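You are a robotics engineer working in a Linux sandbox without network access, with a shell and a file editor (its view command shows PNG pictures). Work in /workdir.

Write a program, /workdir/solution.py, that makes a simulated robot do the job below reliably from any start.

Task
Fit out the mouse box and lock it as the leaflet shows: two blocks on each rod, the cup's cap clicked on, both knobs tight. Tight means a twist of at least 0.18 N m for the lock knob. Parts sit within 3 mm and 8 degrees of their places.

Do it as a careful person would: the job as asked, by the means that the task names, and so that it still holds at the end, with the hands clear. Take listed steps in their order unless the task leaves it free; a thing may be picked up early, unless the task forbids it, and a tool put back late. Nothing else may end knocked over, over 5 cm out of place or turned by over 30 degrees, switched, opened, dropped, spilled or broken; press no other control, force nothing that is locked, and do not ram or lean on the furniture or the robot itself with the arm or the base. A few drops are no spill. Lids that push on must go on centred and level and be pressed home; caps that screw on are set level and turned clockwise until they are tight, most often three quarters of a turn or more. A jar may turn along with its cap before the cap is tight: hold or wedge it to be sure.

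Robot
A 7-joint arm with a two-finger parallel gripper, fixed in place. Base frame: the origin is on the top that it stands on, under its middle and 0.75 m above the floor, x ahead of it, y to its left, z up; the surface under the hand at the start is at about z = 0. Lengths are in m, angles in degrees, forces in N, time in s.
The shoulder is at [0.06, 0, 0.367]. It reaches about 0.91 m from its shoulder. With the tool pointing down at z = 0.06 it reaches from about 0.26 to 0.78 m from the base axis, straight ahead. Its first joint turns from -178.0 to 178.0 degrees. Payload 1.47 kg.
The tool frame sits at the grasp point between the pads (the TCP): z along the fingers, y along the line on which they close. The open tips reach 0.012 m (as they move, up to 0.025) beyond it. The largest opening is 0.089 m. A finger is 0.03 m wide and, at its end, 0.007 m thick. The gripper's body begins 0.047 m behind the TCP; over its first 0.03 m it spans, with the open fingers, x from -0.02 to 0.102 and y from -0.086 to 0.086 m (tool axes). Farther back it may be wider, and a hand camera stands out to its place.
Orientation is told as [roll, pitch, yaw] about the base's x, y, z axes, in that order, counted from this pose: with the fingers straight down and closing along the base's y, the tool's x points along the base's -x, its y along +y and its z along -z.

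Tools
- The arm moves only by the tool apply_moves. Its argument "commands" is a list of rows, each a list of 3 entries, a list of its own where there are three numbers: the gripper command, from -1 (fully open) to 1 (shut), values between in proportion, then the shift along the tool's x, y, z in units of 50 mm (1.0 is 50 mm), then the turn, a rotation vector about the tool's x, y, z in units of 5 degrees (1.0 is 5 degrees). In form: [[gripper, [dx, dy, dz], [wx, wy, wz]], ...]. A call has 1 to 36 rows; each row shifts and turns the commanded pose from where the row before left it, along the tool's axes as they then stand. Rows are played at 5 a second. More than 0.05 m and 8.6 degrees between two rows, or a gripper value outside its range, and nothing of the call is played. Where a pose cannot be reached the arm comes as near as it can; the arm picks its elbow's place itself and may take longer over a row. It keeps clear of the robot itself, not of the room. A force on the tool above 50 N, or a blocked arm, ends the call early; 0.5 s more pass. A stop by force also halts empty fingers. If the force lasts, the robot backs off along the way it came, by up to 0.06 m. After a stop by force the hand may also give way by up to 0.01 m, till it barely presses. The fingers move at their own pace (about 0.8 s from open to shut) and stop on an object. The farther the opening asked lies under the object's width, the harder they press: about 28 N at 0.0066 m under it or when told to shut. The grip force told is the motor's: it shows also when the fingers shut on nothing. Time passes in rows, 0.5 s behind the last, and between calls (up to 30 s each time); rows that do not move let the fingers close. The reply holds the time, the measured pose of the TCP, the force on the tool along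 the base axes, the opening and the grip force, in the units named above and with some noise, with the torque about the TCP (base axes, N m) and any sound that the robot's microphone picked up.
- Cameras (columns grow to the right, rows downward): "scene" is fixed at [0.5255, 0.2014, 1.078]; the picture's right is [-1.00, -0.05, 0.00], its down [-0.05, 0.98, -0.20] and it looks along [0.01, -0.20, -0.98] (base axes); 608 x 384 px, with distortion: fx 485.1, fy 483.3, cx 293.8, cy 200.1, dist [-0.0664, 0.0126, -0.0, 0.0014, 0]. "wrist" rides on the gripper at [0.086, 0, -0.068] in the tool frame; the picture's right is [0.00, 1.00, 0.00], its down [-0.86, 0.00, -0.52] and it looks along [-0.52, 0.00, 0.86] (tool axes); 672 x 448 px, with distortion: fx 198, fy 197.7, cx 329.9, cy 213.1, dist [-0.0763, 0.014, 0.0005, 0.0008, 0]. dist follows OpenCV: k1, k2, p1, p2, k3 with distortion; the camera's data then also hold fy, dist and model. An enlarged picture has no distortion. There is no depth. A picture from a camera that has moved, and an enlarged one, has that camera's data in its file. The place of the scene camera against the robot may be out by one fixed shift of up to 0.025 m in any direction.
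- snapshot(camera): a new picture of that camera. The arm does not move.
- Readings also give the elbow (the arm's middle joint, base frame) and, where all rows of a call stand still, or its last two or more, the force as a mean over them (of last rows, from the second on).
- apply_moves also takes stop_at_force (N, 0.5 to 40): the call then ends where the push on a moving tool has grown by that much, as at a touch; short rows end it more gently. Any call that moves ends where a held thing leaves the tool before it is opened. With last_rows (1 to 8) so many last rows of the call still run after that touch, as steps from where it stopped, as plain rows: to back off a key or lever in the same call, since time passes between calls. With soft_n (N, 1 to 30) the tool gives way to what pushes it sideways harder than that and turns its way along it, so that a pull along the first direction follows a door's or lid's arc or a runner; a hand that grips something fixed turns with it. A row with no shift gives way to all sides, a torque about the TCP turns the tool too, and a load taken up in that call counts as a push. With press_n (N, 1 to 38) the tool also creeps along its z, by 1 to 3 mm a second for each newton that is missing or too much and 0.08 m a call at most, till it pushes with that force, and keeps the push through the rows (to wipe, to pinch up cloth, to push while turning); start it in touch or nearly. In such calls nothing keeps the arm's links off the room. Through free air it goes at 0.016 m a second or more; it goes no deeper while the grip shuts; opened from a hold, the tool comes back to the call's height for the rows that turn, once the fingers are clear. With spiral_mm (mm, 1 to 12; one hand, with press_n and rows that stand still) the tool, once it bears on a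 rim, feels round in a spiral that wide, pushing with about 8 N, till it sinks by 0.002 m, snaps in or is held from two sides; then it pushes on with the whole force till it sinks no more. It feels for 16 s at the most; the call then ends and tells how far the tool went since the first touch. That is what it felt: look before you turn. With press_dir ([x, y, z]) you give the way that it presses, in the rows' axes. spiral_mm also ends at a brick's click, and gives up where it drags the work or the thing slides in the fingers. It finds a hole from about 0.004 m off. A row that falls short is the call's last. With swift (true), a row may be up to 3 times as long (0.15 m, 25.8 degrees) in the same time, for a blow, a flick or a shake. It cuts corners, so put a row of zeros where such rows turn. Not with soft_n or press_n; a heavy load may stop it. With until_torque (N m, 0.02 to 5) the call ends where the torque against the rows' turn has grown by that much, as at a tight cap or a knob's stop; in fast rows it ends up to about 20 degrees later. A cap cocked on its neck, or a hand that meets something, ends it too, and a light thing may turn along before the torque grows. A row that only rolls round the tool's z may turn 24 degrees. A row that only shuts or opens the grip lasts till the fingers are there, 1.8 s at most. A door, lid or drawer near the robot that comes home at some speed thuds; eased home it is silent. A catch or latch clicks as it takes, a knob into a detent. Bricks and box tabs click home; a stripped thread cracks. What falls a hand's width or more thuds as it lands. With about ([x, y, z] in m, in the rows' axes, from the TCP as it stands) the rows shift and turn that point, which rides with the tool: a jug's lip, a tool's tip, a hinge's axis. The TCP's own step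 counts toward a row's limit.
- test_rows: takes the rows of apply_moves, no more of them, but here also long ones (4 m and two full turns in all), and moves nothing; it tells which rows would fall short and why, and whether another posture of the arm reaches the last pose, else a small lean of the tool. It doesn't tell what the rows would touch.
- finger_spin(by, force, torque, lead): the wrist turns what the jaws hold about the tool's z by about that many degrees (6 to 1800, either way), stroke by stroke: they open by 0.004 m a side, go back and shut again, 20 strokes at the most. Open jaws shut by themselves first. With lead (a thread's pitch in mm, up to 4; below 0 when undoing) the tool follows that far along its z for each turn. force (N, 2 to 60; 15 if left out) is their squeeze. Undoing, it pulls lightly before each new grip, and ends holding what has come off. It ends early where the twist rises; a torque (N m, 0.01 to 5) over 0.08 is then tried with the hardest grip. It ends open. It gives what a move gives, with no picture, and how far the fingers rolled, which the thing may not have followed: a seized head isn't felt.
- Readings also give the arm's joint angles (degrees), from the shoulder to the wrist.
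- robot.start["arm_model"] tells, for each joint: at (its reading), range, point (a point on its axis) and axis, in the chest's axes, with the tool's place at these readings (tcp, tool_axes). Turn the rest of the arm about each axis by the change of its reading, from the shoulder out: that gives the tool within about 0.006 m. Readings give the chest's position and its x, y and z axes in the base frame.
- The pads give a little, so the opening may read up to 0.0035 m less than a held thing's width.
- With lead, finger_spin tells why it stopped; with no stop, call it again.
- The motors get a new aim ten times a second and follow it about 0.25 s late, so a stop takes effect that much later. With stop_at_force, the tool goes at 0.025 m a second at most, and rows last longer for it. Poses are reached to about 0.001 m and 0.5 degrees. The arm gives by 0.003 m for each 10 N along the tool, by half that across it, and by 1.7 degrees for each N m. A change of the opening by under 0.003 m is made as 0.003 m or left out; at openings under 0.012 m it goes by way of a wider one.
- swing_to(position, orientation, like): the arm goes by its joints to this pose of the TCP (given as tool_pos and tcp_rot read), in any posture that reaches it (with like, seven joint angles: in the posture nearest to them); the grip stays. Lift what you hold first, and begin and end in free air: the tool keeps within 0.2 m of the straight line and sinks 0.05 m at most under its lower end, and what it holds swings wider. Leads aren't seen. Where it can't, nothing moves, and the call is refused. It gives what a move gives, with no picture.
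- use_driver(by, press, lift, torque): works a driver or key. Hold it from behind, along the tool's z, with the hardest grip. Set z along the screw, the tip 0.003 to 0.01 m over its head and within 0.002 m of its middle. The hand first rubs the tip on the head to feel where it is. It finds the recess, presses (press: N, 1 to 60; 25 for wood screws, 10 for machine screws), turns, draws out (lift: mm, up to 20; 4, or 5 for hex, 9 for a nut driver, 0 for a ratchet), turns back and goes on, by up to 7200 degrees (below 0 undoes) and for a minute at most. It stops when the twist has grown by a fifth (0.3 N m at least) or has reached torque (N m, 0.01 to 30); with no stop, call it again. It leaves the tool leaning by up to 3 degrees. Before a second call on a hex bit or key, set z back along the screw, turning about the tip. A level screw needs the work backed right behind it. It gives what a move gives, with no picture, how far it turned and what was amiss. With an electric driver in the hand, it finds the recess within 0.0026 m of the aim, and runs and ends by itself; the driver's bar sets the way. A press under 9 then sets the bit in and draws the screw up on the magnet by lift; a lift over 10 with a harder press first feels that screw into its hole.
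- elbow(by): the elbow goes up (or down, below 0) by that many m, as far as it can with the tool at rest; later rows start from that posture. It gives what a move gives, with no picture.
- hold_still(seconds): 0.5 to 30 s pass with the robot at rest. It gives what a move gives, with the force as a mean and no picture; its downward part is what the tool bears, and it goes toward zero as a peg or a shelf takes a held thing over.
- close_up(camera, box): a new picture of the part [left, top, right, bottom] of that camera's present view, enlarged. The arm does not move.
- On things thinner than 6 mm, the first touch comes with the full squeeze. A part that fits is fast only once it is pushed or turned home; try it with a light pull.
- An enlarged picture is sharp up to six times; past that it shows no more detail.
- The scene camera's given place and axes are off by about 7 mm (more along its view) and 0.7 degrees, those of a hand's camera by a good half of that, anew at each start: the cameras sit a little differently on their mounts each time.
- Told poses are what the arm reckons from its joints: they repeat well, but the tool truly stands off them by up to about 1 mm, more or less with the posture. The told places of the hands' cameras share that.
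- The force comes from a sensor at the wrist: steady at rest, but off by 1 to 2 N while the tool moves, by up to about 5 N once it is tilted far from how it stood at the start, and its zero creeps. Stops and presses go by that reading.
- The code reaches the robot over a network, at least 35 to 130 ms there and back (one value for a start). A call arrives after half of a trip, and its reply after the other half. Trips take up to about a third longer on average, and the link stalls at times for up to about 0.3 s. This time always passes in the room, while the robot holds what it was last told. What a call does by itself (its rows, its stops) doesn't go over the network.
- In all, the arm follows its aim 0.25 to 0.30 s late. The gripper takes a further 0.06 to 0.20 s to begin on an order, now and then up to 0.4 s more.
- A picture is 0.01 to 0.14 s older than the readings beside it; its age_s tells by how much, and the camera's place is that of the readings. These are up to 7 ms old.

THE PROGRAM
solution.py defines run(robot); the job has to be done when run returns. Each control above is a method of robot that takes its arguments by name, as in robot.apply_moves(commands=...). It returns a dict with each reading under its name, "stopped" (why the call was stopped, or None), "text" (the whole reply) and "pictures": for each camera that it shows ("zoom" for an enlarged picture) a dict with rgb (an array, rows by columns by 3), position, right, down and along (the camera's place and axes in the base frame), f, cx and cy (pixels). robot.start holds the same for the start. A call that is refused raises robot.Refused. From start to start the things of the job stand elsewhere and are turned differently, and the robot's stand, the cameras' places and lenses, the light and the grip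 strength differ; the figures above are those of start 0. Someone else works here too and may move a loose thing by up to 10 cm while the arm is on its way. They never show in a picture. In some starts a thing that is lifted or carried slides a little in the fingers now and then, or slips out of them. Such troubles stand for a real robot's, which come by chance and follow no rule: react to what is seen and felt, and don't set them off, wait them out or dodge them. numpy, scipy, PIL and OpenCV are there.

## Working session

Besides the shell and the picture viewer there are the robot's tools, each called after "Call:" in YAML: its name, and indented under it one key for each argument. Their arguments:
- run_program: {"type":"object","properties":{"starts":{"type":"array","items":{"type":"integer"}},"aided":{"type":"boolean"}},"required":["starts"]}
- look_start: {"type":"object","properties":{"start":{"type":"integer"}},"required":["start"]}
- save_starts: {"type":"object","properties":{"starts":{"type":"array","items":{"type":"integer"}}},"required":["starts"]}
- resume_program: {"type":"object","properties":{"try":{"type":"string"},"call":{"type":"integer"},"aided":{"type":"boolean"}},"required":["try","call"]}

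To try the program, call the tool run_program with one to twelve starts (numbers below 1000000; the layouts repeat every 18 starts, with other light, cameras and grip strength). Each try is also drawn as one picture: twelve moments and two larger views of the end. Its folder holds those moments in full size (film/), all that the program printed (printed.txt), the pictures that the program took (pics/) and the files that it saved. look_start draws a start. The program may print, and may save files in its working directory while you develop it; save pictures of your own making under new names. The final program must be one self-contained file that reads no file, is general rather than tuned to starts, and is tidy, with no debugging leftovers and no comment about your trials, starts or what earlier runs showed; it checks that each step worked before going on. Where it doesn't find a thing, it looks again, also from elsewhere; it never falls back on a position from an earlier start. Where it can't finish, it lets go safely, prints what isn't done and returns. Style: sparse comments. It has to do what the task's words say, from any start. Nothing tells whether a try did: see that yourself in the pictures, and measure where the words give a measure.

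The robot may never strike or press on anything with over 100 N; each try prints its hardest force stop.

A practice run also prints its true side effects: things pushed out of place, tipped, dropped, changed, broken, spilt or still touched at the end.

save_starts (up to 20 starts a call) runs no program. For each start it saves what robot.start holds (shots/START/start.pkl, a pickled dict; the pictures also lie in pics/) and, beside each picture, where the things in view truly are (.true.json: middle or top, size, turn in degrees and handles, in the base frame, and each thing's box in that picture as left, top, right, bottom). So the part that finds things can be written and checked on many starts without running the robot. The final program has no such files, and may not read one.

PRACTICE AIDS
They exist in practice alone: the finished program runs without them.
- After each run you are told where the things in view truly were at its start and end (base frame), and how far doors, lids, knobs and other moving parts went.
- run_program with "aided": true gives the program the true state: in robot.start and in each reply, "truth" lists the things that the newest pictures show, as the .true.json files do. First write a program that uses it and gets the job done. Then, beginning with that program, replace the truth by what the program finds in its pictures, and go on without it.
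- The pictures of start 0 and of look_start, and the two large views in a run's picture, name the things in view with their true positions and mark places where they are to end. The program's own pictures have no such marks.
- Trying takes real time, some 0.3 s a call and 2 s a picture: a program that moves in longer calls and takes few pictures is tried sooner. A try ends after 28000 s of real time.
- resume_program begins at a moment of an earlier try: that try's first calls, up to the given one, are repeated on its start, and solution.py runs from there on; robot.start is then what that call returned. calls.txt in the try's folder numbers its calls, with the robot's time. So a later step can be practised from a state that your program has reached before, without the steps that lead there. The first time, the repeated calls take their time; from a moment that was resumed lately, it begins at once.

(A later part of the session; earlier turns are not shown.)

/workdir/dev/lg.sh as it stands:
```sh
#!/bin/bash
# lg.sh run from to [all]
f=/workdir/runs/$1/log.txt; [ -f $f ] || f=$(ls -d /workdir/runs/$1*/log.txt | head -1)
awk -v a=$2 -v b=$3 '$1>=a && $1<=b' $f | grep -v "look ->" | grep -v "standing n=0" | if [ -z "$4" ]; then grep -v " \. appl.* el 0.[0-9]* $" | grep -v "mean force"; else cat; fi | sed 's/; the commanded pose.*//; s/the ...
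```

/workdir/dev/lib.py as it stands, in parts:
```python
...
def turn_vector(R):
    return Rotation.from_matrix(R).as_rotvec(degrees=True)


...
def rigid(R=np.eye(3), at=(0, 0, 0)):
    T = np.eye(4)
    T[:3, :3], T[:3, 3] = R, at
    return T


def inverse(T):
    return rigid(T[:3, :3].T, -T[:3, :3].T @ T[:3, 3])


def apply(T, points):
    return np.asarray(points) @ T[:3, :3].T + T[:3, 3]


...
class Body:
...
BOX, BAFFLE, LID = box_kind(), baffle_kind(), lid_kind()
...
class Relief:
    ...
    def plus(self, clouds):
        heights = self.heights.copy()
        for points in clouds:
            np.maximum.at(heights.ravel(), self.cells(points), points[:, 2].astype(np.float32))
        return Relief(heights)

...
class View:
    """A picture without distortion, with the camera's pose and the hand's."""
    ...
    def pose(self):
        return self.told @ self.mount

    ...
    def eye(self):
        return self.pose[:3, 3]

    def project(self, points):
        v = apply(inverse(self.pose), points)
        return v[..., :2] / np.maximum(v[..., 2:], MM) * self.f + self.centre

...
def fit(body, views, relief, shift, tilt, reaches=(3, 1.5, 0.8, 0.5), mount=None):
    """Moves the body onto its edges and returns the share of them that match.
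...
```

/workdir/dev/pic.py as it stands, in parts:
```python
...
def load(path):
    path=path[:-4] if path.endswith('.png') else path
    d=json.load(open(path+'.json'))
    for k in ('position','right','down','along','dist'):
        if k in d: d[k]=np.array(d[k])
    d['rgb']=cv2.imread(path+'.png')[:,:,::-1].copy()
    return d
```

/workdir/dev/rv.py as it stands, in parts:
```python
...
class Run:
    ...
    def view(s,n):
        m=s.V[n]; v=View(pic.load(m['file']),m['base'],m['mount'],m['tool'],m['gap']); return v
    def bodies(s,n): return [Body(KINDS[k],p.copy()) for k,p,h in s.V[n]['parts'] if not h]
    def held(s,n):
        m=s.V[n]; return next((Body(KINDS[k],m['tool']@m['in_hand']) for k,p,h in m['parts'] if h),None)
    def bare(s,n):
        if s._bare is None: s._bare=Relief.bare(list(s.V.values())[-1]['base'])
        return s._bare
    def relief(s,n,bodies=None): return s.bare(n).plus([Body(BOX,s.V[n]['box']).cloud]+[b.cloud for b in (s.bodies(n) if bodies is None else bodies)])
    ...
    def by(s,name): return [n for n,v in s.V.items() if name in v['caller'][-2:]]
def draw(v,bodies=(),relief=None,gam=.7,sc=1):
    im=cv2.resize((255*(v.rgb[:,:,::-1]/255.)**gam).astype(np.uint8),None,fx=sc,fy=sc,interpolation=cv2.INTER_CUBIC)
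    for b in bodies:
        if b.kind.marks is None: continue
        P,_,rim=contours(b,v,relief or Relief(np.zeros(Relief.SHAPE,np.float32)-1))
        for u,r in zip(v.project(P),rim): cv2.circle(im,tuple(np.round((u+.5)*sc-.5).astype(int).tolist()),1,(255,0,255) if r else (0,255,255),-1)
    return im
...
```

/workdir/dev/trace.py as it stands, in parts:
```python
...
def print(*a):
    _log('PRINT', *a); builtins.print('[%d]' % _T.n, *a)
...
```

```bash
cd /workdir && W=190 dev/lg.sh 014_start7 0 260 | grep -v "best ->" | cut -c1-4,9- 
```

```text
  4   survey_box [ 0.6 -0.1  0. ]
 14    . elbow 0 {'by': 0.0985954255718472} [  0.7  -0.1 175.4] F [-0.4, 0.8, -0.1] gap 88.9 J [-49, 29, 27, 111, 23, 50, -116] el 0.60 
 17   survey_box -> True base [ 564.1 -134.8    0.3] yaw -0.32 tilt [ 0.7  0.5 -0. ] mount [ 2.5  1.4 -2.7] [-0.4  0.1  0.4]
 17   survey 
 38    . elbow 0 {'by': 0.038749254213846784} [-288.1  204.   220.9] F [0.3, 0.0, -0.3] gap 88.9 J [17, -36, 14, 166, -7, 57, 122] el 0.63 
 42    note -> lid [255.   36.2   6.8] tilt 0.1 err [-0.8 -0.1  0.1] tilt 0
 42    note -> baffle [ 62.6 151.1  29.4] tilt 0.7 err [ 0.5  0.9 -0.2] tilt 0
 42    note -> baffle [-63.3 150.5  29.4] tilt 0.6 err [-1.4  1.1 -0.3] tilt 0
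 42    note -> block [-169.6   50.5   12.9] tilt 0.0 err [-1.3 -0.4  0.3] tilt 0
 42    note -> block [-87.2 116.4  13. ] tilt 0.1 err [-0.5  1.1  0.3] tilt 0
 42    note -> block [-210.8  162.1   12.9] tilt 0.1 err [-0.9  0.4  0.3] tilt 0
 42    note -> block [-246.6  -11.4   12.9] tilt 0.1 err [-0.6  0.2  0.2] tilt 0
 42    note -> cap [-270.8  106.4   10. ] tilt 0.0 err [-1.2  0.1  0.3] tilt 0
 42    note -> knob [-310.9   50.1   13.5] tilt 0.0 err [-1.6 -0.  -0.2] tilt 0
 42    note -> knob [-315.3    1.7   13.5] tilt 0.0 err [-1.2  0.6 -0.1] tilt 0
 45    refit -> 0.94 cup [-48.9 190.7  17.9] tilt 0.1 err [-0.8  0.1  0.2] tilt 0
 45    verify -> True
 45    note -> cup [-48.9 190.7  17.9] tilt 0.1 err [-0.8  0.1  0.2] tilt 0
 48    refit -> 0.74 rod holder [-184.8  -75.8   12.5] tilt 0.1 
 48    verify -> True
 48    note -> rod holder [-184.8  -75.8   12.5] tilt 0.1 
 51    refit -> 0.78 rod holder [-239.6  -76.3   12.5] tilt 0.1 
 51    verify -> True
 51    note -> rod holder [-239.6  -76.3   12.5] tilt 0.1 
 51   fetch baffle [ 62.6 151.1  29.4] tilt 0.7 err [ 0.5  0.9 -0.2] tilt 0
 52    reachable -> cost 0.0 to [64.9 11.9 55.5] w 4 in hand [ 0.   0.  31.1] lean 1 open 16/16
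 54    refit -> 0.86 baffle [ 60.  150.7  27.5] tilt 0.7 err [-2.1  0.5 -2.2] tilt 0
 55    reachable -> cost 0.0 to [64.9 11.9 55.5] w 4 in hand [ 0.   0.  31.1] lean 1 open 16/16
 61    look_in_hand -> 0.86 hand [-1.  -1.2 31.2] axis [  0.   -0.4 -57.3] baffle [ 59.8 151.1  27.6] tilt 0.2 err [-2.3  0.9 -2.1] tilt 0
 62   deliver baffle
 64    look_in_hand -> 0.58 hand [-0.5 -1.1 30.3] axis [  0.1  -0.5 -57.3] baffle [ 66.   11.6 128.9] tilt 0.3 err [-1.9  1.4 -0.8] tilt 0
 64    track_box -> True [-0.2  0.2 -0.1] 0.13 q 0.87
 64    mouth -> [0. 0. 0.]
 64    set_down [65.1 10.9 85.7]
 68     . apply 25 {'stop_at_force': 7} [ 65.3  11.  132.9] F [-1.2, 0.5, 0.5] gap 4.2 J [-8, 36, -5, 100, 4, 44, -16] el 0.57 ["stopped in row 10: F
 70     . apply 2 {'stop_at_force': 7} [64.3 11.4 84.9] F [-0.6, 0.3, 0.6] gap 4.2 J [-8, 41, -4, 101, 5, 38, -15] el 0.55 ["stopped in row 2: F
 70    set_down -> True off [-0.9  0.5 -0.8]
 72    confirm baffle [63.9 12.5 54.5] tilt 0.5 err [ -4.    2.3 -75.1] tilt 0
 76     track_box -> True [ 0.2  0.2 -0.1] 0.08 q 0.81
 76     refit -> 0.97 baffle [65.8 11.1 54.3] tilt 0.9 err [-0.1 -0.  -1.4] tilt 0
 76     refit -> 0.84 baffle [65.6 11.5 55. ] tilt 0.7 err [-0.3  0.3 -0.6] tilt 0
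 76   fetch baffle [-63.3 150.5  29.4] tilt 0.6 err [-1.4  1.1 -0.3] tilt 0
 77    reachable -> cost 0.1 to [-64.6  12.   55.5] w 4 in hand [ 0.   0.  31.1] lean 1 open 16/16
 79    refit -> 0.76 baffle [-63.4 150.   29.4] tilt 0.7 err [-1.5  0.5 -0.2] tilt 0
 80    reachable -> cost 0.0 to [-64.6  12.   55.5] w 4 in hand [ 0.   0.  31.1] lean 1 open 16/16
 86    look_in_hand -> 0.72 hand [-0.7 -1.3 31.1] axis [ -0.6  -0.6 -57.3] baffle [-64.1 150.6  28.9] tilt 0.5 err [-2.2  1.1 -0.8] tilt 0
 87   deliver baffle
 89    look_in_hand -> 0.54 hand [-0.3 -1.4 32.1] axis [ -0.6  -0.6 -57.3] baffle [-64.1  11.7 127.6] tilt 0.1 err [-2.   1.2 -1.1] tilt 1
 89    track_box -> True [ 0.3 -0.2 -0.2] 0.02 q 0.88
 89    mouth -> [0. 0. 0.]
 89    set_down [-63.7  10.   87.5]
 93     . apply 26 {'stop_at_force': 7} [-64.2   9.9 132.4] F [-0.6, 0.1, -0.1] gap 4.2 J [-11, 18, -5, 131, 4, 33, -19] el 0.63 ["stopped in row 11: F
 95     . apply 1 {'stop_at_force': 7} [-65.5  10.9  85.5] F [0.2, -0.8, 0.2] gap 4.2 J [-12, 24, -4, 131, 5, 25, -20] el 0.61 ["stopped in row 1: F
 95    set_down -> True off [-1.8  0.9 -2. ]
 97    confirm baffle [-65.8  12.7  53.4] tilt 0.7 err [ -3.7   2.2 -75.3] tilt 1
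101     track_box -> True [ 0.1 -0.4 -0.1] 0.09 q 0.83
101     refit -> 0.87 baffle [-64.8  10.5  53.4] tilt 0.7 err [-0.7 -1.  -2.3] tilt 0
101     refit -> 0.99 baffle [-63.6  11.4  55.3] tilt 0.6 err [ 0.5 -0.1 -0.4] tilt 0
101   fetch rod [-184.8  -75.8   29. ] tilt 0.1 err [-1.2  0.4  0.3] tilt 0
102    reachable -> cost 0.1 to [ 65.3 -30.4  54.8] w 6 in hand [ 0.   0.  30.7] lean 0 open 18/18
104    refit -> 0.89 rod [-184.6  -75.9   29. ] tilt 0.1 err [-1.   0.3  0.3] tilt 0
105    reachable -> cost 0.0 to [ 65.3 -30.4  54.8] w 6 in hand [ 0.   0.  30.7] lean 0 open 18/18
111    look_in_hand -> 0.85 hand [ 0.4 -1.3 30.1] axis [ -0.4  -0.2 -57.3] rod [-185.2  -74.6   29. ] tilt 0.3 err [-1.6  1.6  0.3] tilt 1
112   deliver rod
114    look_in_hand -> 0.90 hand [ 0.4 -1.4 29.8] axis [ -0.4  -0.3 -57.3] rod [ 65.5 -30.6  90.3] tilt 0.1 err [-1.6  0.2  0.6] tilt 0
114    track_box -> True [ 0.5  0.2 -0.1] 0.04 q 0.77
114    mouth -> [0. 0. 0.]
114    set_down [ 66.3 -31.3  84.6]
118     . apply 13 {'stop_at_force': 7} [ 66.8 -30.9  94.6] F [-0.4, 0.0, 0.1] gap 6.1 J [-16, 42, -1, 96, 1, 42, -47] el 0.55 ["stopped in row 11: F
120    set_down -> True off [-2.   0.1 -4.6]
122    confirm rod [ 64.  -29.8  50.2] tilt 0.5 err [ -3.2   1.  -39.5] tilt 0
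124     track_box -> True [ 0.4  0.  -0.2] 0.08 q 0.77
124     refit -> 0.90 rod [ 62.8 -31.3  50.1] tilt 0.6 err [-3.4 -1.5 -4.6] tilt 0
124     refit -> 0.82 rod [ 65.4 -29.7  54.8] tilt 0.1 err [-0.7  0.1  0.1] tilt 0
124   fetch rod [ 62.8 -31.3  50.1] tilt 0.6 err [-3.4 -1.5 -4.6] tilt 0
125    reachable -> cost 0.0 to [ 65.5 -29.9  54.7] w 6 in hand [ 0.   0.  30.7] lean 1 open 18/18
127    refit -> 0.85 rod [ 62.8 -31.1  50.1] tilt 0.5 err [-3.3 -1.2 -4.6] tilt 0
128    reachable -> cost 0.0 to [ 65.5 -29.9  54.7] w 6 in hand [ 0.   0.  30.7] lean 1 open 18/18
132    look_in_hand -> 0.82 hand [ 0.1 -1.2 30. ] axis [  0.    0.  -57.3] rod [ 62.4 -30.5  50.1] tilt 0.6 err [-3.7 -0.7 -4.5] tilt 0
133   deliver rod
135    look_in_hand -> 0.83 hand [-0.1 -1.3 29.7] axis [  0.9  -0.1 -57.3] rod [ 64.8 -30.3  89. ] tilt 1.1 err [-4.3 -0.5 -3.7] tilt 1
135    track_box -> True [ 0.6 -0.  -0.1] 0.05 q 0.80
135    mouth -> [0. 0. 0.]
135    set_down [ 66.  -31.4  84.4]
139     . apply 13 {'stop_at_force': 7} [ 67.4 -31.5  92.2] F [-0.2, 0.0, 0.3] gap 6.1 J [-17, 42, 0, 97, 1, 40, -46] el 0.55 ["stopped in row 12: F
141    set_down -> True off [-2.6 -0.1 -5.8]
143    confirm rod [ 63.6 -30.4  48.9] tilt 1.3 err [ -5.5  -0.6 -43.8] tilt 1
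145     track_box -> True [ 0.5 -0.1 -0.1] 0.03 q 0.79
145     refit -> 0.86 rod [ 62.4 -31.7  49. ] tilt 1.3 err [-3.7 -0.9 -5.7] tilt 0
145     refit -> 0.87 rod [ 65.3 -30.1  54.8] tilt 0.2 err [-0.8  0.7  0.1] tilt 0
145   fetch rod [-239.6  -76.3   29. ] tilt 0.1 err [-1.   0.3  0.3] tilt 0
146    reachable -> cost 0.0 to [-64.4 -30.2  55. ] w 6 in hand [ 0.   0.  30.7] lean 0 open 18/18
148    refit -> 0.97 rod [-239.8  -75.9   29. ] tilt 0.2 err [-1.2  0.6  0.3] tilt 0
149    reachable -> cost 0.0 to [-64.4 -30.2  55. ] w 6 in hand [ 0.   0.  30.7] lean 0 open 18/18
155    look_in_hand -> 0.82 hand [-0.6 -1.3 30.6] axis [  0.4  -0.1 -57.3] rod [-239.9  -75.1   29. ] tilt 0.3 err [-1.3  1.4  0.3] tilt 0
156   deliver rod
158    look_in_hand -> 0.83 hand [-0.6 -1.2 30.8] axis [  0.4  -0.2 -57.3] rod [-64.1 -31.   88.5] tilt 0.2 err [-1.3  0.5 -0.2] tilt 0
158    track_box -> True [ 0.9 -0.5  0.2] 0.01 q 0.76
158    mouth -> [0. 0. 0.]
158    set_down [-63.2 -31.7  86. ]
162     . apply 13 {'stop_at_force': 7} [-62.9 -31.9  96.7] F [-0.6, 0.1, -0.1] gap 6.1 J [-19, 24, -2, 129, 2, 27, -43] el 0.61 ["stopped in row 10: F
164     . apply 2 {'stop_at_force': 7} [-62.4 -31.8  84.6] F [-0.9, 0.6, 0.6] gap 6.1 J [-20, 26, 0, 128, 4, 26, -44] el 0.61 ["stopped in row 2: F
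164    set_down -> True off [ 0.8 -0.2 -1.4]
166    confirm rod [-63.2 -30.1  53.8] tilt 1.2 err [ -0.3   1.4 -34.8] tilt 0
168     track_box -> True [ 0.6 -0.3  0.1] 0.01 q 0.78
168     refit -> 0.83 rod [-65.7 -30.5  53.8] tilt 0.6 err [-1.8  0.1 -0.9] tilt 0
168     refit -> 0.81 rod [-64.9 -30.3  55.2] tilt 0.2 err [-1.   0.3  0.5] tilt 0
168   fetch block [-169.6   50.5   12.9] tilt 0.0 err [-1.3 -0.4  0.3] tilt 0
169    reachable -> cost 0.1 to [ 65.6 -30.4  51. ] w 28 in hand [ 0.   0.  20.3] lean 0 open 40/40
171    refit -> 0.96 block [-169.5   51.2   12.9] tilt 0.0 err [-1.2  0.4  0.2] tilt 0
172    reachable -> cost 0.0 to [ 65.6 -30.4  51. ] w 28 in hand [ 0.   0.  20.3] lean 0 open 40/40
178    look_in_hand -> 0.23 hand [-0.5 -0.1 19.3] axis [ -0.1   0.1 -57.3] block [-169.6   51.9   12.9] tilt 0.0 err [-1.3  1.   0.2] tilt 0
180   PRINT the block was not between the fingers
180   hunt ('block', array([-169.6,   51.9,   12.9]))
183   hunt -> block [-169.3   51.3   13. ] tilt 0.0 err [-1.   0.4  0.3] tilt 0
183   fetch block [-87.2 116.4  13. ] tilt 0.1 err [-0.5  1.1  0.3] tilt 0
184    reachable -> cost 0.1 to [ 65.6 -30.4  51. ] w 28 in hand [ 0.   0.  20.3] lean 0 open 40/40
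186    refit -> 1.00 block [-87.7 115.1  13. ] tilt 0.0 err [-1.  -0.3  0.3] tilt 0
187    reachable -> cost 0.1 to [ 65.6 -30.4  51. ] w 28 in hand [ 0.   0.  20.3] lean 0 open 40/40
193    look_in_hand -> 0.84 hand [ 0.3 -0.8 19.6] axis [  0.   -0.1 -57.3] block [-88.7 115.6  13.1] tilt 0.3 err [-1.   0.3  0.4] tilt 0
194   deliver block
196    look_in_hand -> 0.79 hand [ 0.4 -0.8 19.2] axis [ -0.1  -0.1 -57.3] block [ 65.4 -31.4 110.5] tilt 0.3 err [-0.7  0.4  0.8] tilt 0
196    track_box -> True [ 0.8 -0.   0.1] 0.01 q 0.63
196    mouth -> [-0.3  0.   0. ]
196    set_down [ 66.3 -30.9  70.1]
200     . apply 21 {'stop_at_force': 7} [ 66.4 -31.1  70.6] F [-0.6, 0.2, 0.7] gap 27.4 J [-12, 45, -5, 96, 6, 39, -69] el 0.54 ["stopped in row 21: F
200    set_down -> True off [ 0.1 -0.2  0.4]
202    confirm block [ 66.  -30.2  51.4] tilt 0.2 err [ -0.1   1.6 -58.3] tilt 0
204     track_box -> True [ 0.6 -0.4  0.1] 0.10 q 0.72
204     refit -> 0.88 block [ 65.5 -30.6  51.5] tilt 0.2 err [-0.6  0.2  0.8] tilt 0
204     refit -> 0.77 block [ 65.4 -30.7  51. ] tilt 0.1 err [-0.7  0.1  0.3] tilt 0
204   fetch block [-169.3   51.3   13. ] tilt 0.0 err [-1.   0.4  0.3] tilt 0
205    reachable -> cost 0.1 to [-64.2 -30.6  51.1] w 28 in hand [ 0.   0.  20.3] lean 0 open 40/40
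207    refit -> 0.94 block [-169.6   51.9   13. ] tilt 0.0 err [-1.3  1.   0.3] tilt 0
208    reachable -> cost 0.0 to [-64.2 -30.6  51.1] w 28 in hand [ 0.   0.  20.3] lean 0 open 40/40
214    look_in_hand -> 0.47 hand [ 0.1 -0.4 19.8] axis [ -0.1  -0.  -57.3] block [-169.5   51.8   13. ] tilt 0.0 err [-1.1 -0.1  0.3] tilt 0
215   deliver block
217    look_in_hand -> 0.69 hand [ 0.2 -0.2 19.6] axis [  0.   -0.  -57.3] block [-63.2 -30.9 111. ] tilt 0.1 err [-0.3  0.6  0.3] tilt 0
217    track_box -> True [ 0.8 -0.4  0.3] 0.03 q 0.76
217    mouth -> [-0.6  0.   0. ]
217    set_down [-64.3 -30.5  70.9]
221     . apply 21 {'stop_at_force': 7} [-65.2 -30.3  70.5] F [-1.0, 0.2, 1.0] gap 27.7 J [-1, 30, -18, 127, 21, 26, 14] el 0.60 ["stopped in row 21: F
221    set_down -> True off [-0.9  0.2 -0.5]
223    confirm block [-65.1 -30.3  50.9] tilt 0.5 err [ -2.2   1.3 -59.8] tilt 0
225     track_box -> True [ 0.7 -0.4  0.1] -0.02 q 0.82
225     refit -> 0.78 block [-65.3 -30.2  50.8] tilt 0.5 err [-0.5  1.4  0.1] tilt 0
225     refit -> 0.92 block [-65.1 -30.4  51.5] tilt 0.1 err [-0.2  1.2  0.8] tilt 0
225   fetch block [-246.6  -11.4   12.9] tilt 0.1 err [-0.6  0.2  0.2] tilt 0
226    reachable -> cost 0.0 to [ 65.8 -30.5  67. ] w 28 in hand [ 0.   0.  20.3] lean 0 open 40/40
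228    refit -> 0.94 block [-247.   -10.9   12.9] tilt 0.0 err [-1.   0.7  0.2] tilt 0
229    reachable -> cost 0.0 to [ 65.8 -30.5  67. ] w 28 in hand [ 0.   0.  20.3] lean 0 open 40/40
235    look_in_hand -> 0.70 hand [-0.4 -0.1 19.9] axis [  0.2  -0.5 -57.3] block [-246.6  -10.4   13. ] tilt 0.1 err [-0.6  1.2  0.3] tilt 0
236   deliver block
238    look_in_hand -> 0.69 hand [-0.3 -0.1 19.4] axis [  0.4  -0.5 -57.3] block [ 65.6 -29.8 107.6] tilt 0.6 err [-0.5  1.  -0.1] tilt 0
238    track_box -> True [ 0.7  0.2 -0.1] 0.16 q 0.83
238    mouth -> [-0.3  0.   0. ]
238    set_down [ 65.8 -30.   86.2]
242     . apply 16 {'stop_at_force': 7} [ 66.3 -29.6  86.5] F [-0.7, 0.0, 0.8] gap 27.7 J [1, 45, -20, 97, 21, 41, 21] el 0.54 ["stopped in row 16: F
242    set_down -> True off [0.5 0.4 0.2]
244    confirm block [ 66.4 -29.4  67.1] tilt 0.3 err [ 0.3  1.4 16.4] tilt 0
246     track_box -> True [ 0.6  0.2 -0. ] 0.17 q 0.71
246     refit -> 0.59 block [ 66.  -28.7  67.2] tilt 0.3 err [-1.1  1.1  0.5] tilt 0
246     refit -> 0.59 block [ 65.9 -28.6  66.9] tilt 0.1 err [-1.2  1.2  0.2] tilt 0
246   fetch block [-210.8  162.1   12.9] tilt 0.1 err [-0.9  0.4  0.3] tilt 0
247    reachable -> cost 0.0 to [-64.3 -30.1  67. ] w 28 in hand [ 0.   0.  20.3] lean 0 open 40/40
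249    refit -> 0.93 block [-211.1  161.8   12.9] tilt 0.1 err [-1.1  0.2  0.3] tilt 0
250    reachable -> cost 0.0 to [-64.3 -30.1  67. ] w 28 in hand [ 0.   0.  20.3] lean 0 open 40/40
256    look_in_hand -> 0.81 hand [ 0.5 -0.6 19.6] axis [ -0.2  -0.1 -57.3] block [-210.8  162.2   13. ] tilt 0.1 err [-0.8  0.5 -0.7] tilt 0
257   deliver block
259    look_in_hand -> 0.61 hand [ 0.5 -0.1 19. ] axis [ -0.1  -0.1 -57.3] block [-65.  -30.6 109.8] tilt 0.1 err [-1.2  0.9  0.1] tilt 1
259    track_box -> True [ 0.6 -0.5  0.1] 0.04 q 0.85
259    mouth -> [-0.6  0.1  0. ]
259    set_down [-64.8 -30.4  86.1]
```

```bash
cd /workdir && W=190 dev/lg.sh 014_start7 260 460 | grep -v "best ->" | grep -v "reachable\|  fetch\|deliver" | cut -c1-4,9- ; grep -h "look_in_hand\|survey_box ->" runs/014_start[12]/log.txt runs/013_start6/log.txt| cut -c1-4,12-90 | awk 'NR%2==0 || /survey/'
```

```text
263     . apply 16 {'stop_at_force': 7} [-64.7 -29.7  86.1] F [-0.9, 0.1, 0.6] gap 27.4 J [3, 28, -22, 127, 23, 29, 14] el 0.60 ["stopped in row 16: F
263    set_down -> True off [ 0.1  0.7 -0. ]
265    confirm block [-64.4 -29.9  67.1] tilt 0.4 err [ 0.5  1.6 16.4] tilt 0
267     track_box -> True [ 0.4 -0.6 -0.1] -0.06 q 0.81
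267     refit -> 0.62 block [-64.8 -29.3  67. ] tilt 0.4 err [-0.9  1.2  0.3] tilt 0
267     refit -> 0.62 block [-64.7 -29.4  67.2] tilt 0.1 err [-0.8  1.1  0.5] tilt 0
270    refit -> 0.90 cup [-48.9 190.2  17.9] tilt 0.2 err [-0.8 -0.4  0.2] tilt 0
277    look_in_hand -> 0.76 hand [ 0.8 -0.9 21.6] axis [  0.5   0.1 -57.3] cup [-50.  190.7  17.9] tilt 0.7 err [-0.9  0.2  0.3] tilt 0
280    look_in_hand -> 0.80 hand [ 1.1 -0.9 21.3] axis [  0.7   0.1 -57.3] cup [  1.7 -34.8  70.8] tilt 0.5 err [-0.5  0.4  0.2] tilt 1
280    track_box -> True [0.7 0.  0.1] 0.05 q 0.92
280    mouth -> [0. 0. 0.]
280    set_down [  1.4 -36.5  65.4]
284     . apply 10 {'stop_at_force': 7} [  1.3 -37.   65.6] F [-1.5, -1.9, 0.4] gap 33.1 J [-20, 37, 1, 113, 0, 30, -98] el 0.57 ["stopped in row 10: F
284    set_down -> True off [-0.1 -0.5  0.2]
286    confirm cup [  0.7 -35.5  44.3] tilt 0.1 err [ -1.4  -0.3 -26.4] tilt 1
287     track_box -> True [ 1.  -0.4  0.3] 0.07 q 0.96
287     refit -> 0.91 cup [  1.3 -35.8  44.5] tilt 0.1 err [-0.9  0.4  0.8] tilt 0
287     refit -> 0.81 cup [  1.2 -35.9  44.1] tilt 0.1 err [-0.9  0.3  0.4] tilt 0
290    refit -> 0.96 cap [-270.6  106.5   10. ] tilt 0.0 err [-0.9  0.2  0.3] tilt 0
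297    look_in_hand -> 0.95 hand [-0.3 -0.6 18.9] axis [  0.5  -0.3 -57.3] cap [-270.8  106.8   10.3] tilt 0.3 err [-1.1  0.5 -0.4] tilt 0
300    look_in_hand -> 0.70 hand [-0.2 -0.6 17.7] axis [  0.9  -0.3 -57.3] cap [  0.9 -35.3  85.7] tilt 0.5 err [-1.2 -0.1  1. ] tilt 1
300    track_box -> True [0.7 0.  0. ] 0.03 q 0.92
300    mouth -> [ 0.2 -0.4  0. ]
300    set_down [  1.6 -35.6  73.2]
304     . apply 11 {'stop_at_force': 7} [  1.7 -35.8  74.7] F [-1.0, 0.2, 1.4] gap 39.5 J [-25, 36, 7, 113, -6, 32, -95] el 0.57 ["stopped in row 11: F
304    set_down -> True off [ 0.1 -0.2  1.5]
306    confirm cap [  1.1 -35.7  57. ] tilt 0.2 err [ -1.   -0.5 -27.7] tilt 1
308     track_box -> True [ 0.7 -0.   0.2] 0.12 q 0.95
308     refit -> 0.95 cap [  1.  -34.9  57.2] tilt 0.2 err [-1.1  1.2  1.6] tilt 0
308     refit -> 0.91 cap [  1.2 -34.3  58.4] tilt 0.1 err [-1.   1.9  2.7] tilt 0
308   click_on cap [  1.2 -34.3  58.4] tilt 0.1 err [-1.   1.9  2.7] tilt 0
314    . apply 13 {'stop_at_force': 30} [  2.  -35.8  83.8] F [-1.1, 0.5, 1.9] gap 0.0 J [-18, 35, 0, 113, 0, 33, -58] el 0.58 ['heard: snap', "stopped in row 13: F
316    . apply 12 {'stop_at_force': 4} [  1.7 -34.4  83.8] F [-0.6, 0.3, 0.5] gap 0.0 J [-18, 35, 0, 113, 0, 33, -58] el 0.58 ["stopped in row 11: F
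317    confirm cap [  1.2 -34.3  54.5] tilt 0.1 err [-1.   1.9 -1.2] tilt 0
319     track_box -> True [ 1.  -0.2  0.3] 0.19 q 1.00
319     refit -> 0.67 cap [  0.8 -36.5  54.8] tilt 0.1 err [-1.4  0.7  0.1] tilt 0
319   check_inside 
322    track_box -> True [ 0.7 -0.5  0.5] 0.10 q 0.95
322    refit -> 0.47 baffle [68.3 11.6 54.9] tilt 0.9 err [ 2.5  0.4 -0.8] tilt 0
322    confirm baffle [66.3 10.5 54.9] tilt 0.9 err [ 0.5 -0.7 -0.8] tilt 0
326     track_box -> True [ 0.6 -0.1 -0.2] 0.11 q 0.94
326     refit -> 0.91 baffle [66.2 10.9 54. ] tilt 1.0 err [ 0.3 -0.3 -1.7] tilt 0
326    refit -> 0.95 baffle [-64.2  11.9  55.1] tilt 1.4 err [-0.1  0.5 -0.6] tilt 0
326    refit -> 0.70 block [-61.8 -29.1  74.9] tilt 1.9 err [2.1 1.4 8.3] tilt 0
326    refit -> 0.68 block [ 64.9 -29.4  71.7] tilt 1.9 err [-2.2  0.4  5.1] tilt 0
326    refit -> 0.82 cap [  1.1 -35.6  59.5] tilt 4.4 err [-1.1  1.5  4.8] tilt 0
329    refit -> 0.91 lid [255.4  36.4   6.6] tilt 0.2 err [-0.4  0.1 -0.1] tilt 0
336    look_in_hand -> 0.95 hand [-4.7 -0.2 29.4] axis [ 23.8  -0.1 -52.1] lid [255.5  36.6   6.6] tilt 0.2 err [-0.3  0.3 -0.1] tilt 0
339    . elbow 0 {'by': 0.04106537727179882} [ -0.4   9.  148.6] F [-0.3, 0.1, -1.7] gap 69.9 J [20, 27, -28, 120, -21, 35, 102] el 0.61 
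340    look_in_hand -> 0.97 hand [-4.8  0.  29.4] axis [ 23.8  -0.4 -52.1] lid [ -0.4   1.2 119.8] tilt 0.4 err [-0.3  0.4  0.2] tilt 0
340    mouth -> [0. 0. 0.]
340    set_down [  0.4   7.6 111.5]
344     . apply 14 {'stop_at_force': 7} [  1.    7.4 111.4] F [0.0, -0.4, -0.1] gap 69.9 J [19, 32, -27, 120, -21, 30, 103] el 0.59 ["stopped in row 14: F
344    set_down -> True off [ 0.6 -0.2 -0.1]
346    confirm lid [ 1.2 -0.4 82.6] tilt 0.2 err [  1.3  -1.2 -37. ] tilt 0
348     refit -> 0.96 lid [ 0.7 -0.1 82.7] tilt 0.3 err [-0.2  0.1  0. ] tilt 0
348     refit -> 0.95 lid [ 0.7 -0.  82.5] tilt 0.3 err [-0.3  0.1 -0.2] tilt 0
351    refit -> 0.93 knob [-314.6    2.1   13.6] tilt 0.0 err [-0.6  1.1 -0.1] tilt 0
358    look_in_hand -> 0.73 hand [-0.3  0.4 22.7] axis [ -9.6  -0.1 -56.5] knob [-315.2    2.4   13.7] tilt 0.1 err [-1.2  1.3 -0. ] tilt 0
361    look_in_hand -> 0.72 hand [-0.3  0.1 23.1] axis [-10.2  -0.1 -56.4] knob [120.9   2.1 125.2] tilt 0.6 err [-1.1  1.6 -0.5] tilt 0
361    mouth -> [0.3 0.7 0. ]
361    set_down [122.5  -3.5 115.9]
365     . apply 13 {'stop_at_force': 7} [122.7  -4.1 126.4] F [-0.9, 0.5, 0.0] gap 28.1 J [-4, 53, -18, 72, 25, 64, 43] el 0.50 ["stopped in row 10: F
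367     . apply 4 {'stop_at_force': 7} [122.1  -3.2 120.2] F [-0.6, 0.4, 0.9] gap 27.7 J [-4, 54, -17, 71, 25, 64, 42] el 0.50 ["stopped in row 3: F
367    set_down -> True off [-0.4  0.3  4.3]
369    confirm knob [120.5   1.1  97.5] tilt 0.5 err [ -1.4   0.6 -28.1] tilt 0
371     refit -> 0.90 knob [120.6   0.7 100.3] tilt 0.5 err [-0.4  1.2  1.6] tilt 0
371     refit -> 0.88 knob [120.4   1.4  99.4] tilt 0.1 err [-0.6  1.9  0.7] tilt 0
371   tighten knob [120.4   1.4  99.4] tilt 0.1 err [-0.6  1.9  0.7] tilt 0
381    confirm knob [120.4   1.4  94. ] tilt 0.1 err [-0.6  1.9 -4.7] tilt 0
383     refit -> 0.95 knob [120.5   0.7  94.2] tilt 0.1 err [-0.4  0.2  1.5] tilt 0
386    refit -> 0.98 knob [-310.5   51.2   13.5] tilt 0.1 err [-1.1  1.1 -0.2] tilt 0
391    look_in_hand -> 0.67 hand [-0.9 -0.4 21.4] axis [-10.2  -0.1 -56.4] knob [-310.9   51.8   13.7] tilt 0.2 err [-1.6  1.7 -0. ] tilt 1
394    look_in_hand -> 0.71 hand [-1.1 -0.6 21.3] axis [-10.6  -0.1 -56.3] knob [-119.2    0.5  127.5] tilt 0.5 err [-2.2  1.3 -0.2] tilt 1
394    mouth -> [-0.1  0.   0. ]
394    set_down [-115.    -2.7  114. ]
398     . apply 13 {'stop_at_force': 7} [-114.3   -2.2  125.4] F [-1.6, 0.5, 0.9] gap 27.4 J [-11, 18, -9, 130, 4, 43, -2] el 0.63 ["stopped in row 9: F
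400     . apply 4 {'stop_at_force': 7} [-116.    -2.1  120.1] F [-0.8, 0.3, 0.8] gap 27.4 J [-11, 18, -9, 131, 4, 42, -2] el 0.63 ["stopped in row 3: F
400    set_down -> True off [-1.   0.6  6. ]
402    confirm knob [-120.7    0.1   99.3] tilt 0.2 err [ -3.6   0.9 -28.3] tilt 1
404     refit -> 0.96 knob [-119.9   -0.2   99.4] tilt 0.2 err [-1.9  0.7  0.7] tilt 0
404     refit -> 0.95 knob [-120.    -0.1   99.3] tilt 0.0 err [-1.9  0.7  0.7] tilt 0
404   tighten knob [-120.    -0.1   99.3] tilt 0.0 err [-1.9  0.7  0.7] tilt 0
414    confirm knob [-120.    -0.1   94.8] tilt 0.0 err [-1.9  0.7 -3.9] tilt 0
416     refit -> 0.98 knob [-119.1   -0.6   94.8] tilt 0.0 err [-0.1  0.2  2.1] tilt 0
418   PRINT The box is fitted out and locked.
 65 look_in_hand -> 0.75 hand [-0.5 -1.  31.3] axis [ -0.9  -0.3 -57.3] baffle [ 60
 90 look_in_hand -> 0.64 hand [-0.1 -0.8 31.3] axis [ -0.5  -0.  -57.3] baffle [-63
128 look_in_hand -> 0.82 hand [-0.7 -1.  30.4] axis [ -0.   -0.1 -57.3] rod [-185.6
 17 urvey_box -> True base [460.  269.6  -0. ] yaw 44.96 tilt [ 1.2  0.1 -0. ] moun
 63 look_in_hand -> 0.75 hand [-0.5 -0.3 30.7] axis [ -0.4  -0.1 -57.3] baffle [ 65
 88 look_in_hand -> 0.75 hand [-0.5 -0.9 32. ] axis [ -0.2   0.2 -57.3] baffle [-63
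113 look_in_hand -> 0.99 hand [-0.8  0.7 30.2] axis [  0.    0.4 -57.3] rod [ 65.5 
136 look_in_hand -> 0.63 hand [-0.4 -0.1 30.1] axis [  0.2   0.7 -57.3] rod [-64.7 
157 look_in_hand -> 0.80 hand [ 0.2  0.6 20.4] axis [  0.2  -0.2 -57.3] block [ 66.
177 look_in_hand -> 0.73 hand [-0.1 -0.7 19.2] axis [ -0.1  -0.  -57.3] block [-63.
198 look_in_hand -> 0.74 hand [ 0.6 -0.8 20. ] axis [  0.3  -0.1 -57.3] block [ 65.
219 look_in_hand -> 0.81 hand [-0.9 -0.7 21.2] axis [ -9.3  -0.  -56.5] block [-63.
240 look_in_hand -> 0.68 hand [-0.3 -0.7 21.3] axis [  0.2  -0.1 -57.3] cup [  1.1 
260 look_in_hand -> 0.55 hand [ 3.4 -0.6 19.5] axis [ -8.8  -0.1 -56.6] cap [  2.6 
296 look_in_hand -> 0.98 hand [-6.2 -1.  28.3] axis [ 24.    0.1 -52. ] lid [  1.1 
317 look_in_hand -> 0.67 hand [-0.1 -0.8 22. ] axis [-20.2   0.5 -53.6] knob [120.8
447 look_in_hand -> 0.61 hand [-0.6 -0.5 22.1] axis [-20.4   0.2 -53.6] knob [-119.
 52 look_in_hand -> 0.62 hand [-0.3 -0.1 30.1] axis [  0.2  -0.5 -57.3] baffle [-63
 76 look_in_hand -> 0.34 hand [-1.1 -0.2 31.1] axis [  0.   -0.1 -57.3] baffle [76.
128 look_in_hand -> 0.55 hand [-2.9  1.6 24.2] axis [-44.5  -0.4  36.2] baffle [ 37
188 look_in_hand -> 0.95 hand [-0.2  1.9 21.4] axis [ 44.7   0.4 -35.9] baffle [-10
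226 look_in_hand -> 0.92 hand [10.4 -1.3 24.3] axis [-43.9   0.5 -36.8] baffle [ 69
237 look_in_hand -> 0.00 hand [10.4 -1.3 24.3] axis [-43.9   0.5 -36.8] baffle [-63
321 look_in_hand -> 0.87 hand [-0.3 -0.7 24.3] axis [ 0.  57.3  0.2] baffle [-161.8
```

```bash
cd /workdir && python dev/rv.py 014_start7 111 114 124 178 196 246
```

```text
(no output)
```

View /workdir/dev/out/a.png

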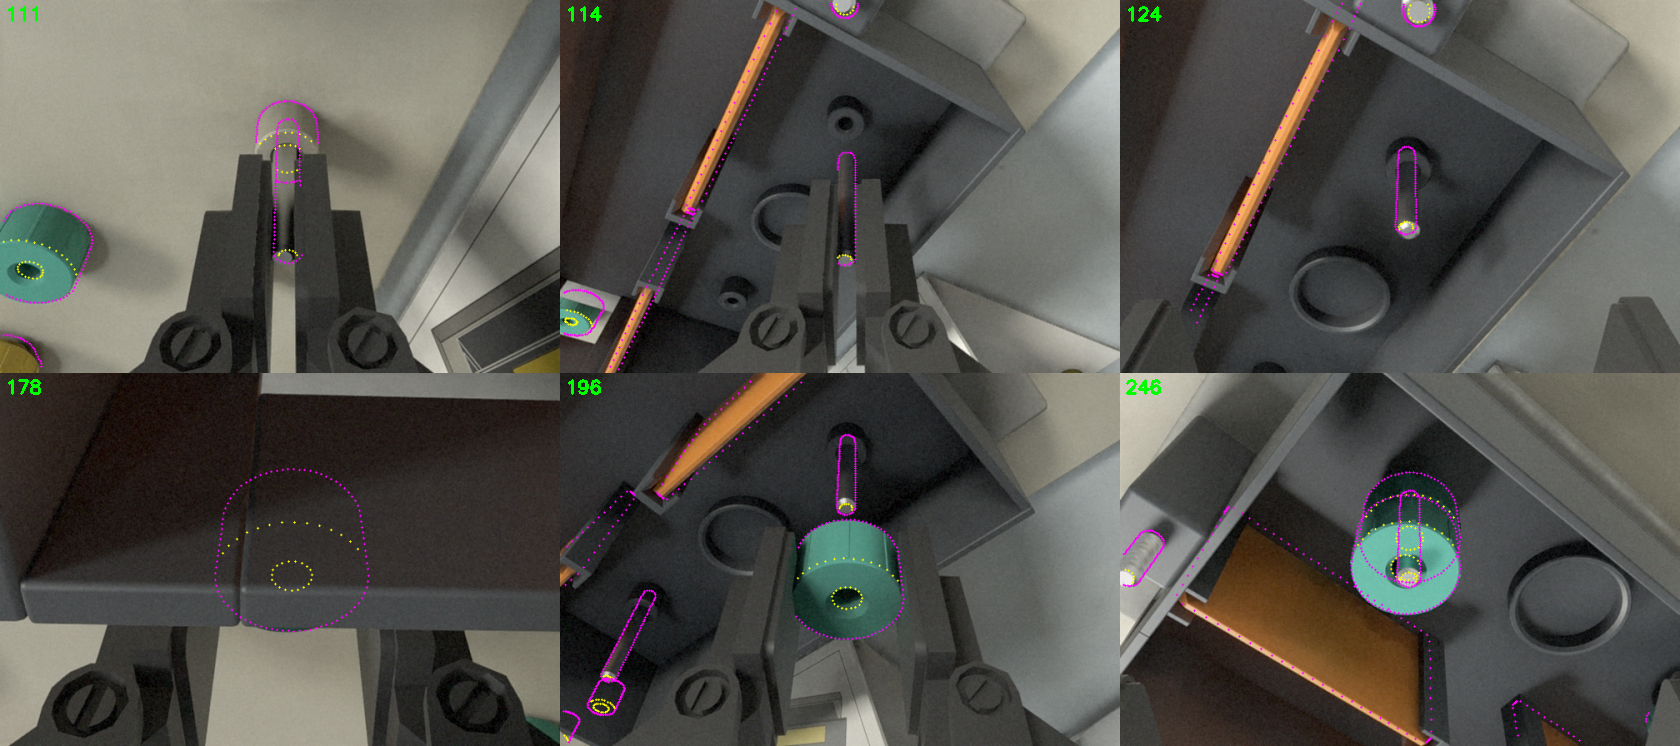

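```bash
cd /workdir/dev && cat > t_cal.py <<'E'
from rv import *
r=Run(sys.argv[1])
last=list(r.V.values())[-1]
ns=r.by('survey_box')+r.by('deliver')[:9]+r.by('confirm')[:6]
for n in ns:
    m=r.V[n]; v=View(pic.load(m['file']),last['base'],last['mount'],last['base']@inverse(m['base'])@m['tool'],m['gap']); v.held=r.held(n)
    rel=r.relief(n,[] if n<18 else None) if n>18 else r.bare(n).plus([BOX.cloud]); b=Body(BOX,np.eye(4))
    fit(b,[v],rel,(2,2,1),0.2,(2,1,.6)); q=fit(b,[v],rel,4,2,(1,.6,.5,.5))
    Rc=v.pose[:3,:3]
    print(n,m['caller'][-2:],'q %.2f'%q,'box@rim',(apply(b.pose,[0,0,.07])-[0,0,.07])*1e3,'rot bench',turn_vector(b.pose[:3,:3]),'rot cam',turn_vector(b.pose[:3,:3])@Rc,'eye',(v.eye*1e3).round())
print(last['mount'][:3,3]*1e3,turn_vector(last['mount'][:3,:3]))
E
python t_cal.py 014_start7
```

```text
6 ['find_box', 'survey_box'] q 0.77 box@rim [ 0.22 -0.02 -0.21] rot bench [ 0.13 -0.05  0.08] rot cam [ 0.02 -0.08 -0.14] eye [ 85. -22. 231.]
8 ['find_box', 'survey_box'] q 0.84 box@rim [ 0.07  0.04 -0.28] rot bench [ 0.09  0.06 -0.01] rot cam [-0.08  0.06  0.05] eye [-22. -82. 231.]
10 ['find_box', 'survey_box'] q 0.87 box@rim [ 0.09 -0.2   0.21] rot bench [0.15 0.1  0.08] rot cam [-0.12  0.13 -0.08] eye [-12. -36. 280.]
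12 ['find_box', 'survey_box'] q 0.86 box@rim [-0.1  -0.24  0.05] rot bench [ 0.03 -0.04 -0.01] rot cam [ 0.03 -0.04  0.01] eye [ 40. -10. 280.]
15 ['find_box', 'survey_box'] q 0.86 box@rim [0.16 0.02 0.  ] rot bench [0.25 0.11 0.13] rot cam [ 0.21 -0.17 -0.14] eye [ 15.  39. 281.]
17 ['find_box', 'survey_box'] q 0.85 box@rim [ 0.22 -0.1   0.11] rot bench [0.25 0.16 0.09] rot cam [ 0.2  -0.14 -0.19] eye [ 25.  84. 231.]
64 ['fill', 'deliver'] q 0.87 box@rim [-0.15  0.06 -0.06] rot bench [0.15 0.14 0.14] rot cam [-0.14 -0.06 -0.2 ] eye [152.   8. 231.]
89 ['fill', 'deliver'] q 0.87 box@rim [ 0.35 -0.33 -0.06] rot bench [ 0.15 -0.02 -0.03] rot cam [ 0.02 -0.15 -0.06] eye [ 24.   9. 230.]
114 ['fill', 'deliver'] q 0.77 box@rim [0.76 0.34 0.09] rot bench [ 0.01 -0.06  0.04] rot cam [ 0.06  0.04 -0.02] eye [142.  10. 191.]
124 ['deliver', 'confirm'] q 0.80 box@rim [ 0.31 -0.11 -0.4 ] rot bench [-0.3   0.12  0.13] rot cam [-0.26  0.24 -0.  ] eye [137.  13. 200.]
135 ['fill', 'deliver'] q 0.81 box@rim [ 0.65 -0.03 -0.12] rot bench [-0.05 -0.01  0.07] rot cam [-0.01  0.08 -0.03] eye [142.  10. 190.]
145 ['deliver', 'confirm'] q 0.77 box@rim [ 0.48 -0.13 -0.18] rot bench [-0.43  0.16  0.08] rot cam [-0.35  0.3   0.08] eye [137.  10. 207.]
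158 ['fill', 'deliver'] q 0.79 box@rim [ 1.11 -0.66  0.45] rot bench [ 0.39  0.02 -0.11] rot cam [ 0.11 -0.37 -0.1 ] eye [ 18.  -4. 192.]
168 ['deliver', 'confirm'] q 0.78 box@rim [ 0.64 -0.46  0.07] rot bench [0.16 0.09 0.01] rot cam [-0.03 -0.15 -0.1 ] eye [ 19.  -6. 212.]
196 ['fill', 'deliver'] q 0.65 box@rim [ 0.97 -0.    0.03] rot bench [ 0.01  0.08 -0.03] rot cam [-0.05 -0.07 -0.01] eye [123.  33. 201.]
76 ['confirm', 'view'] q 0.82 box@rim [ 0.27  0.09 -0.02] rot bench [0.13 0.1  0.07] rot cam [ 0.13 -0.03 -0.12] eye [ 65.  87. 223.]
101 ['confirm', 'view'] q 0.83 box@rim [ 0.28 -0.52  0.01] rot bench [0.19 0.2  0.05] rot cam [ 0.19 -0.12 -0.17] eye [-65.  87. 222.]
124 ['deliver', 'confirm'] q 0.80 box@rim [ 0.31 -0.11 -0.4 ] rot bench [-0.3   0.12  0.13] rot cam [-0.26  0.24 -0.  ] eye [137.  13. 200.]
145 ['deliver', 'confirm'] q 0.77 box@rim [ 0.48 -0.13 -0.18] rot bench [-0.43  0.16  0.08] rot cam [-0.35  0.3   0.08] eye [137.  10. 207.]
168 ['deliver', 'confirm'] q 0.78 box@rim [ 0.64 -0.46  0.07] rot bench [0.16 0.09 0.01] rot cam [-0.03 -0.15 -0.1 ] eye [ 19.  -6. 212.]
204 ['deliver', 'confirm'] q 0.76 box@rim [ 0.66 -0.48  0.28] rot bench [-0.3   0.39  0.16] rot cam [-0.48  0.   -0.19] eye [123.  34. 197.]
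[ 2.48  1.44 -2.72] [-0.4   0.12  0.41]
```

```bash
cd /workdir/dev && cat > /tmp/t.py <<'E'
import sys; sys.path.insert(0,'/workdir/dev')
from rv import *
r=Run('014_start7'); ims=[]
def crop(v,b,rel,sc=2.5,w=420,h=900):
    im=draw(v,[b],rel,sc=sc); u=(v.project(b.hull).max(0)+v.project(b.hull).min(0))/2*sc; im=np.pad(im,((600,600),(600,600),(0,0)))
    return im[int(u[1])+600-h//2:int(u[1])+600+h//2,int(u[0])+600-w//2:int(u[0])+600+w//2]
for n,nn in ((54,61),(61,64),(64,64),(111,114),(114,114)):
    v=r.view(n); h=r.held(nn); b=Body(h.kind,r.V[n]['tool']@r.V[nn]['in_hand']) if n!=54 else [b for b in r.bodies(n) if b.kind is BAFFLE][0]
    ims.append(crop(v,b,r.relief(nn),w=260))
v=r.view(76); b=Body(BAFFLE,rigid(at=(0.0658,0.0111,0.0555))); ims.append(crop(v,b,r.relief(64),2,w=600))
cv2.imwrite('out/a.png',np.hstack(ims))
E
python /tmp/t.py
```

```text
(no output)
```

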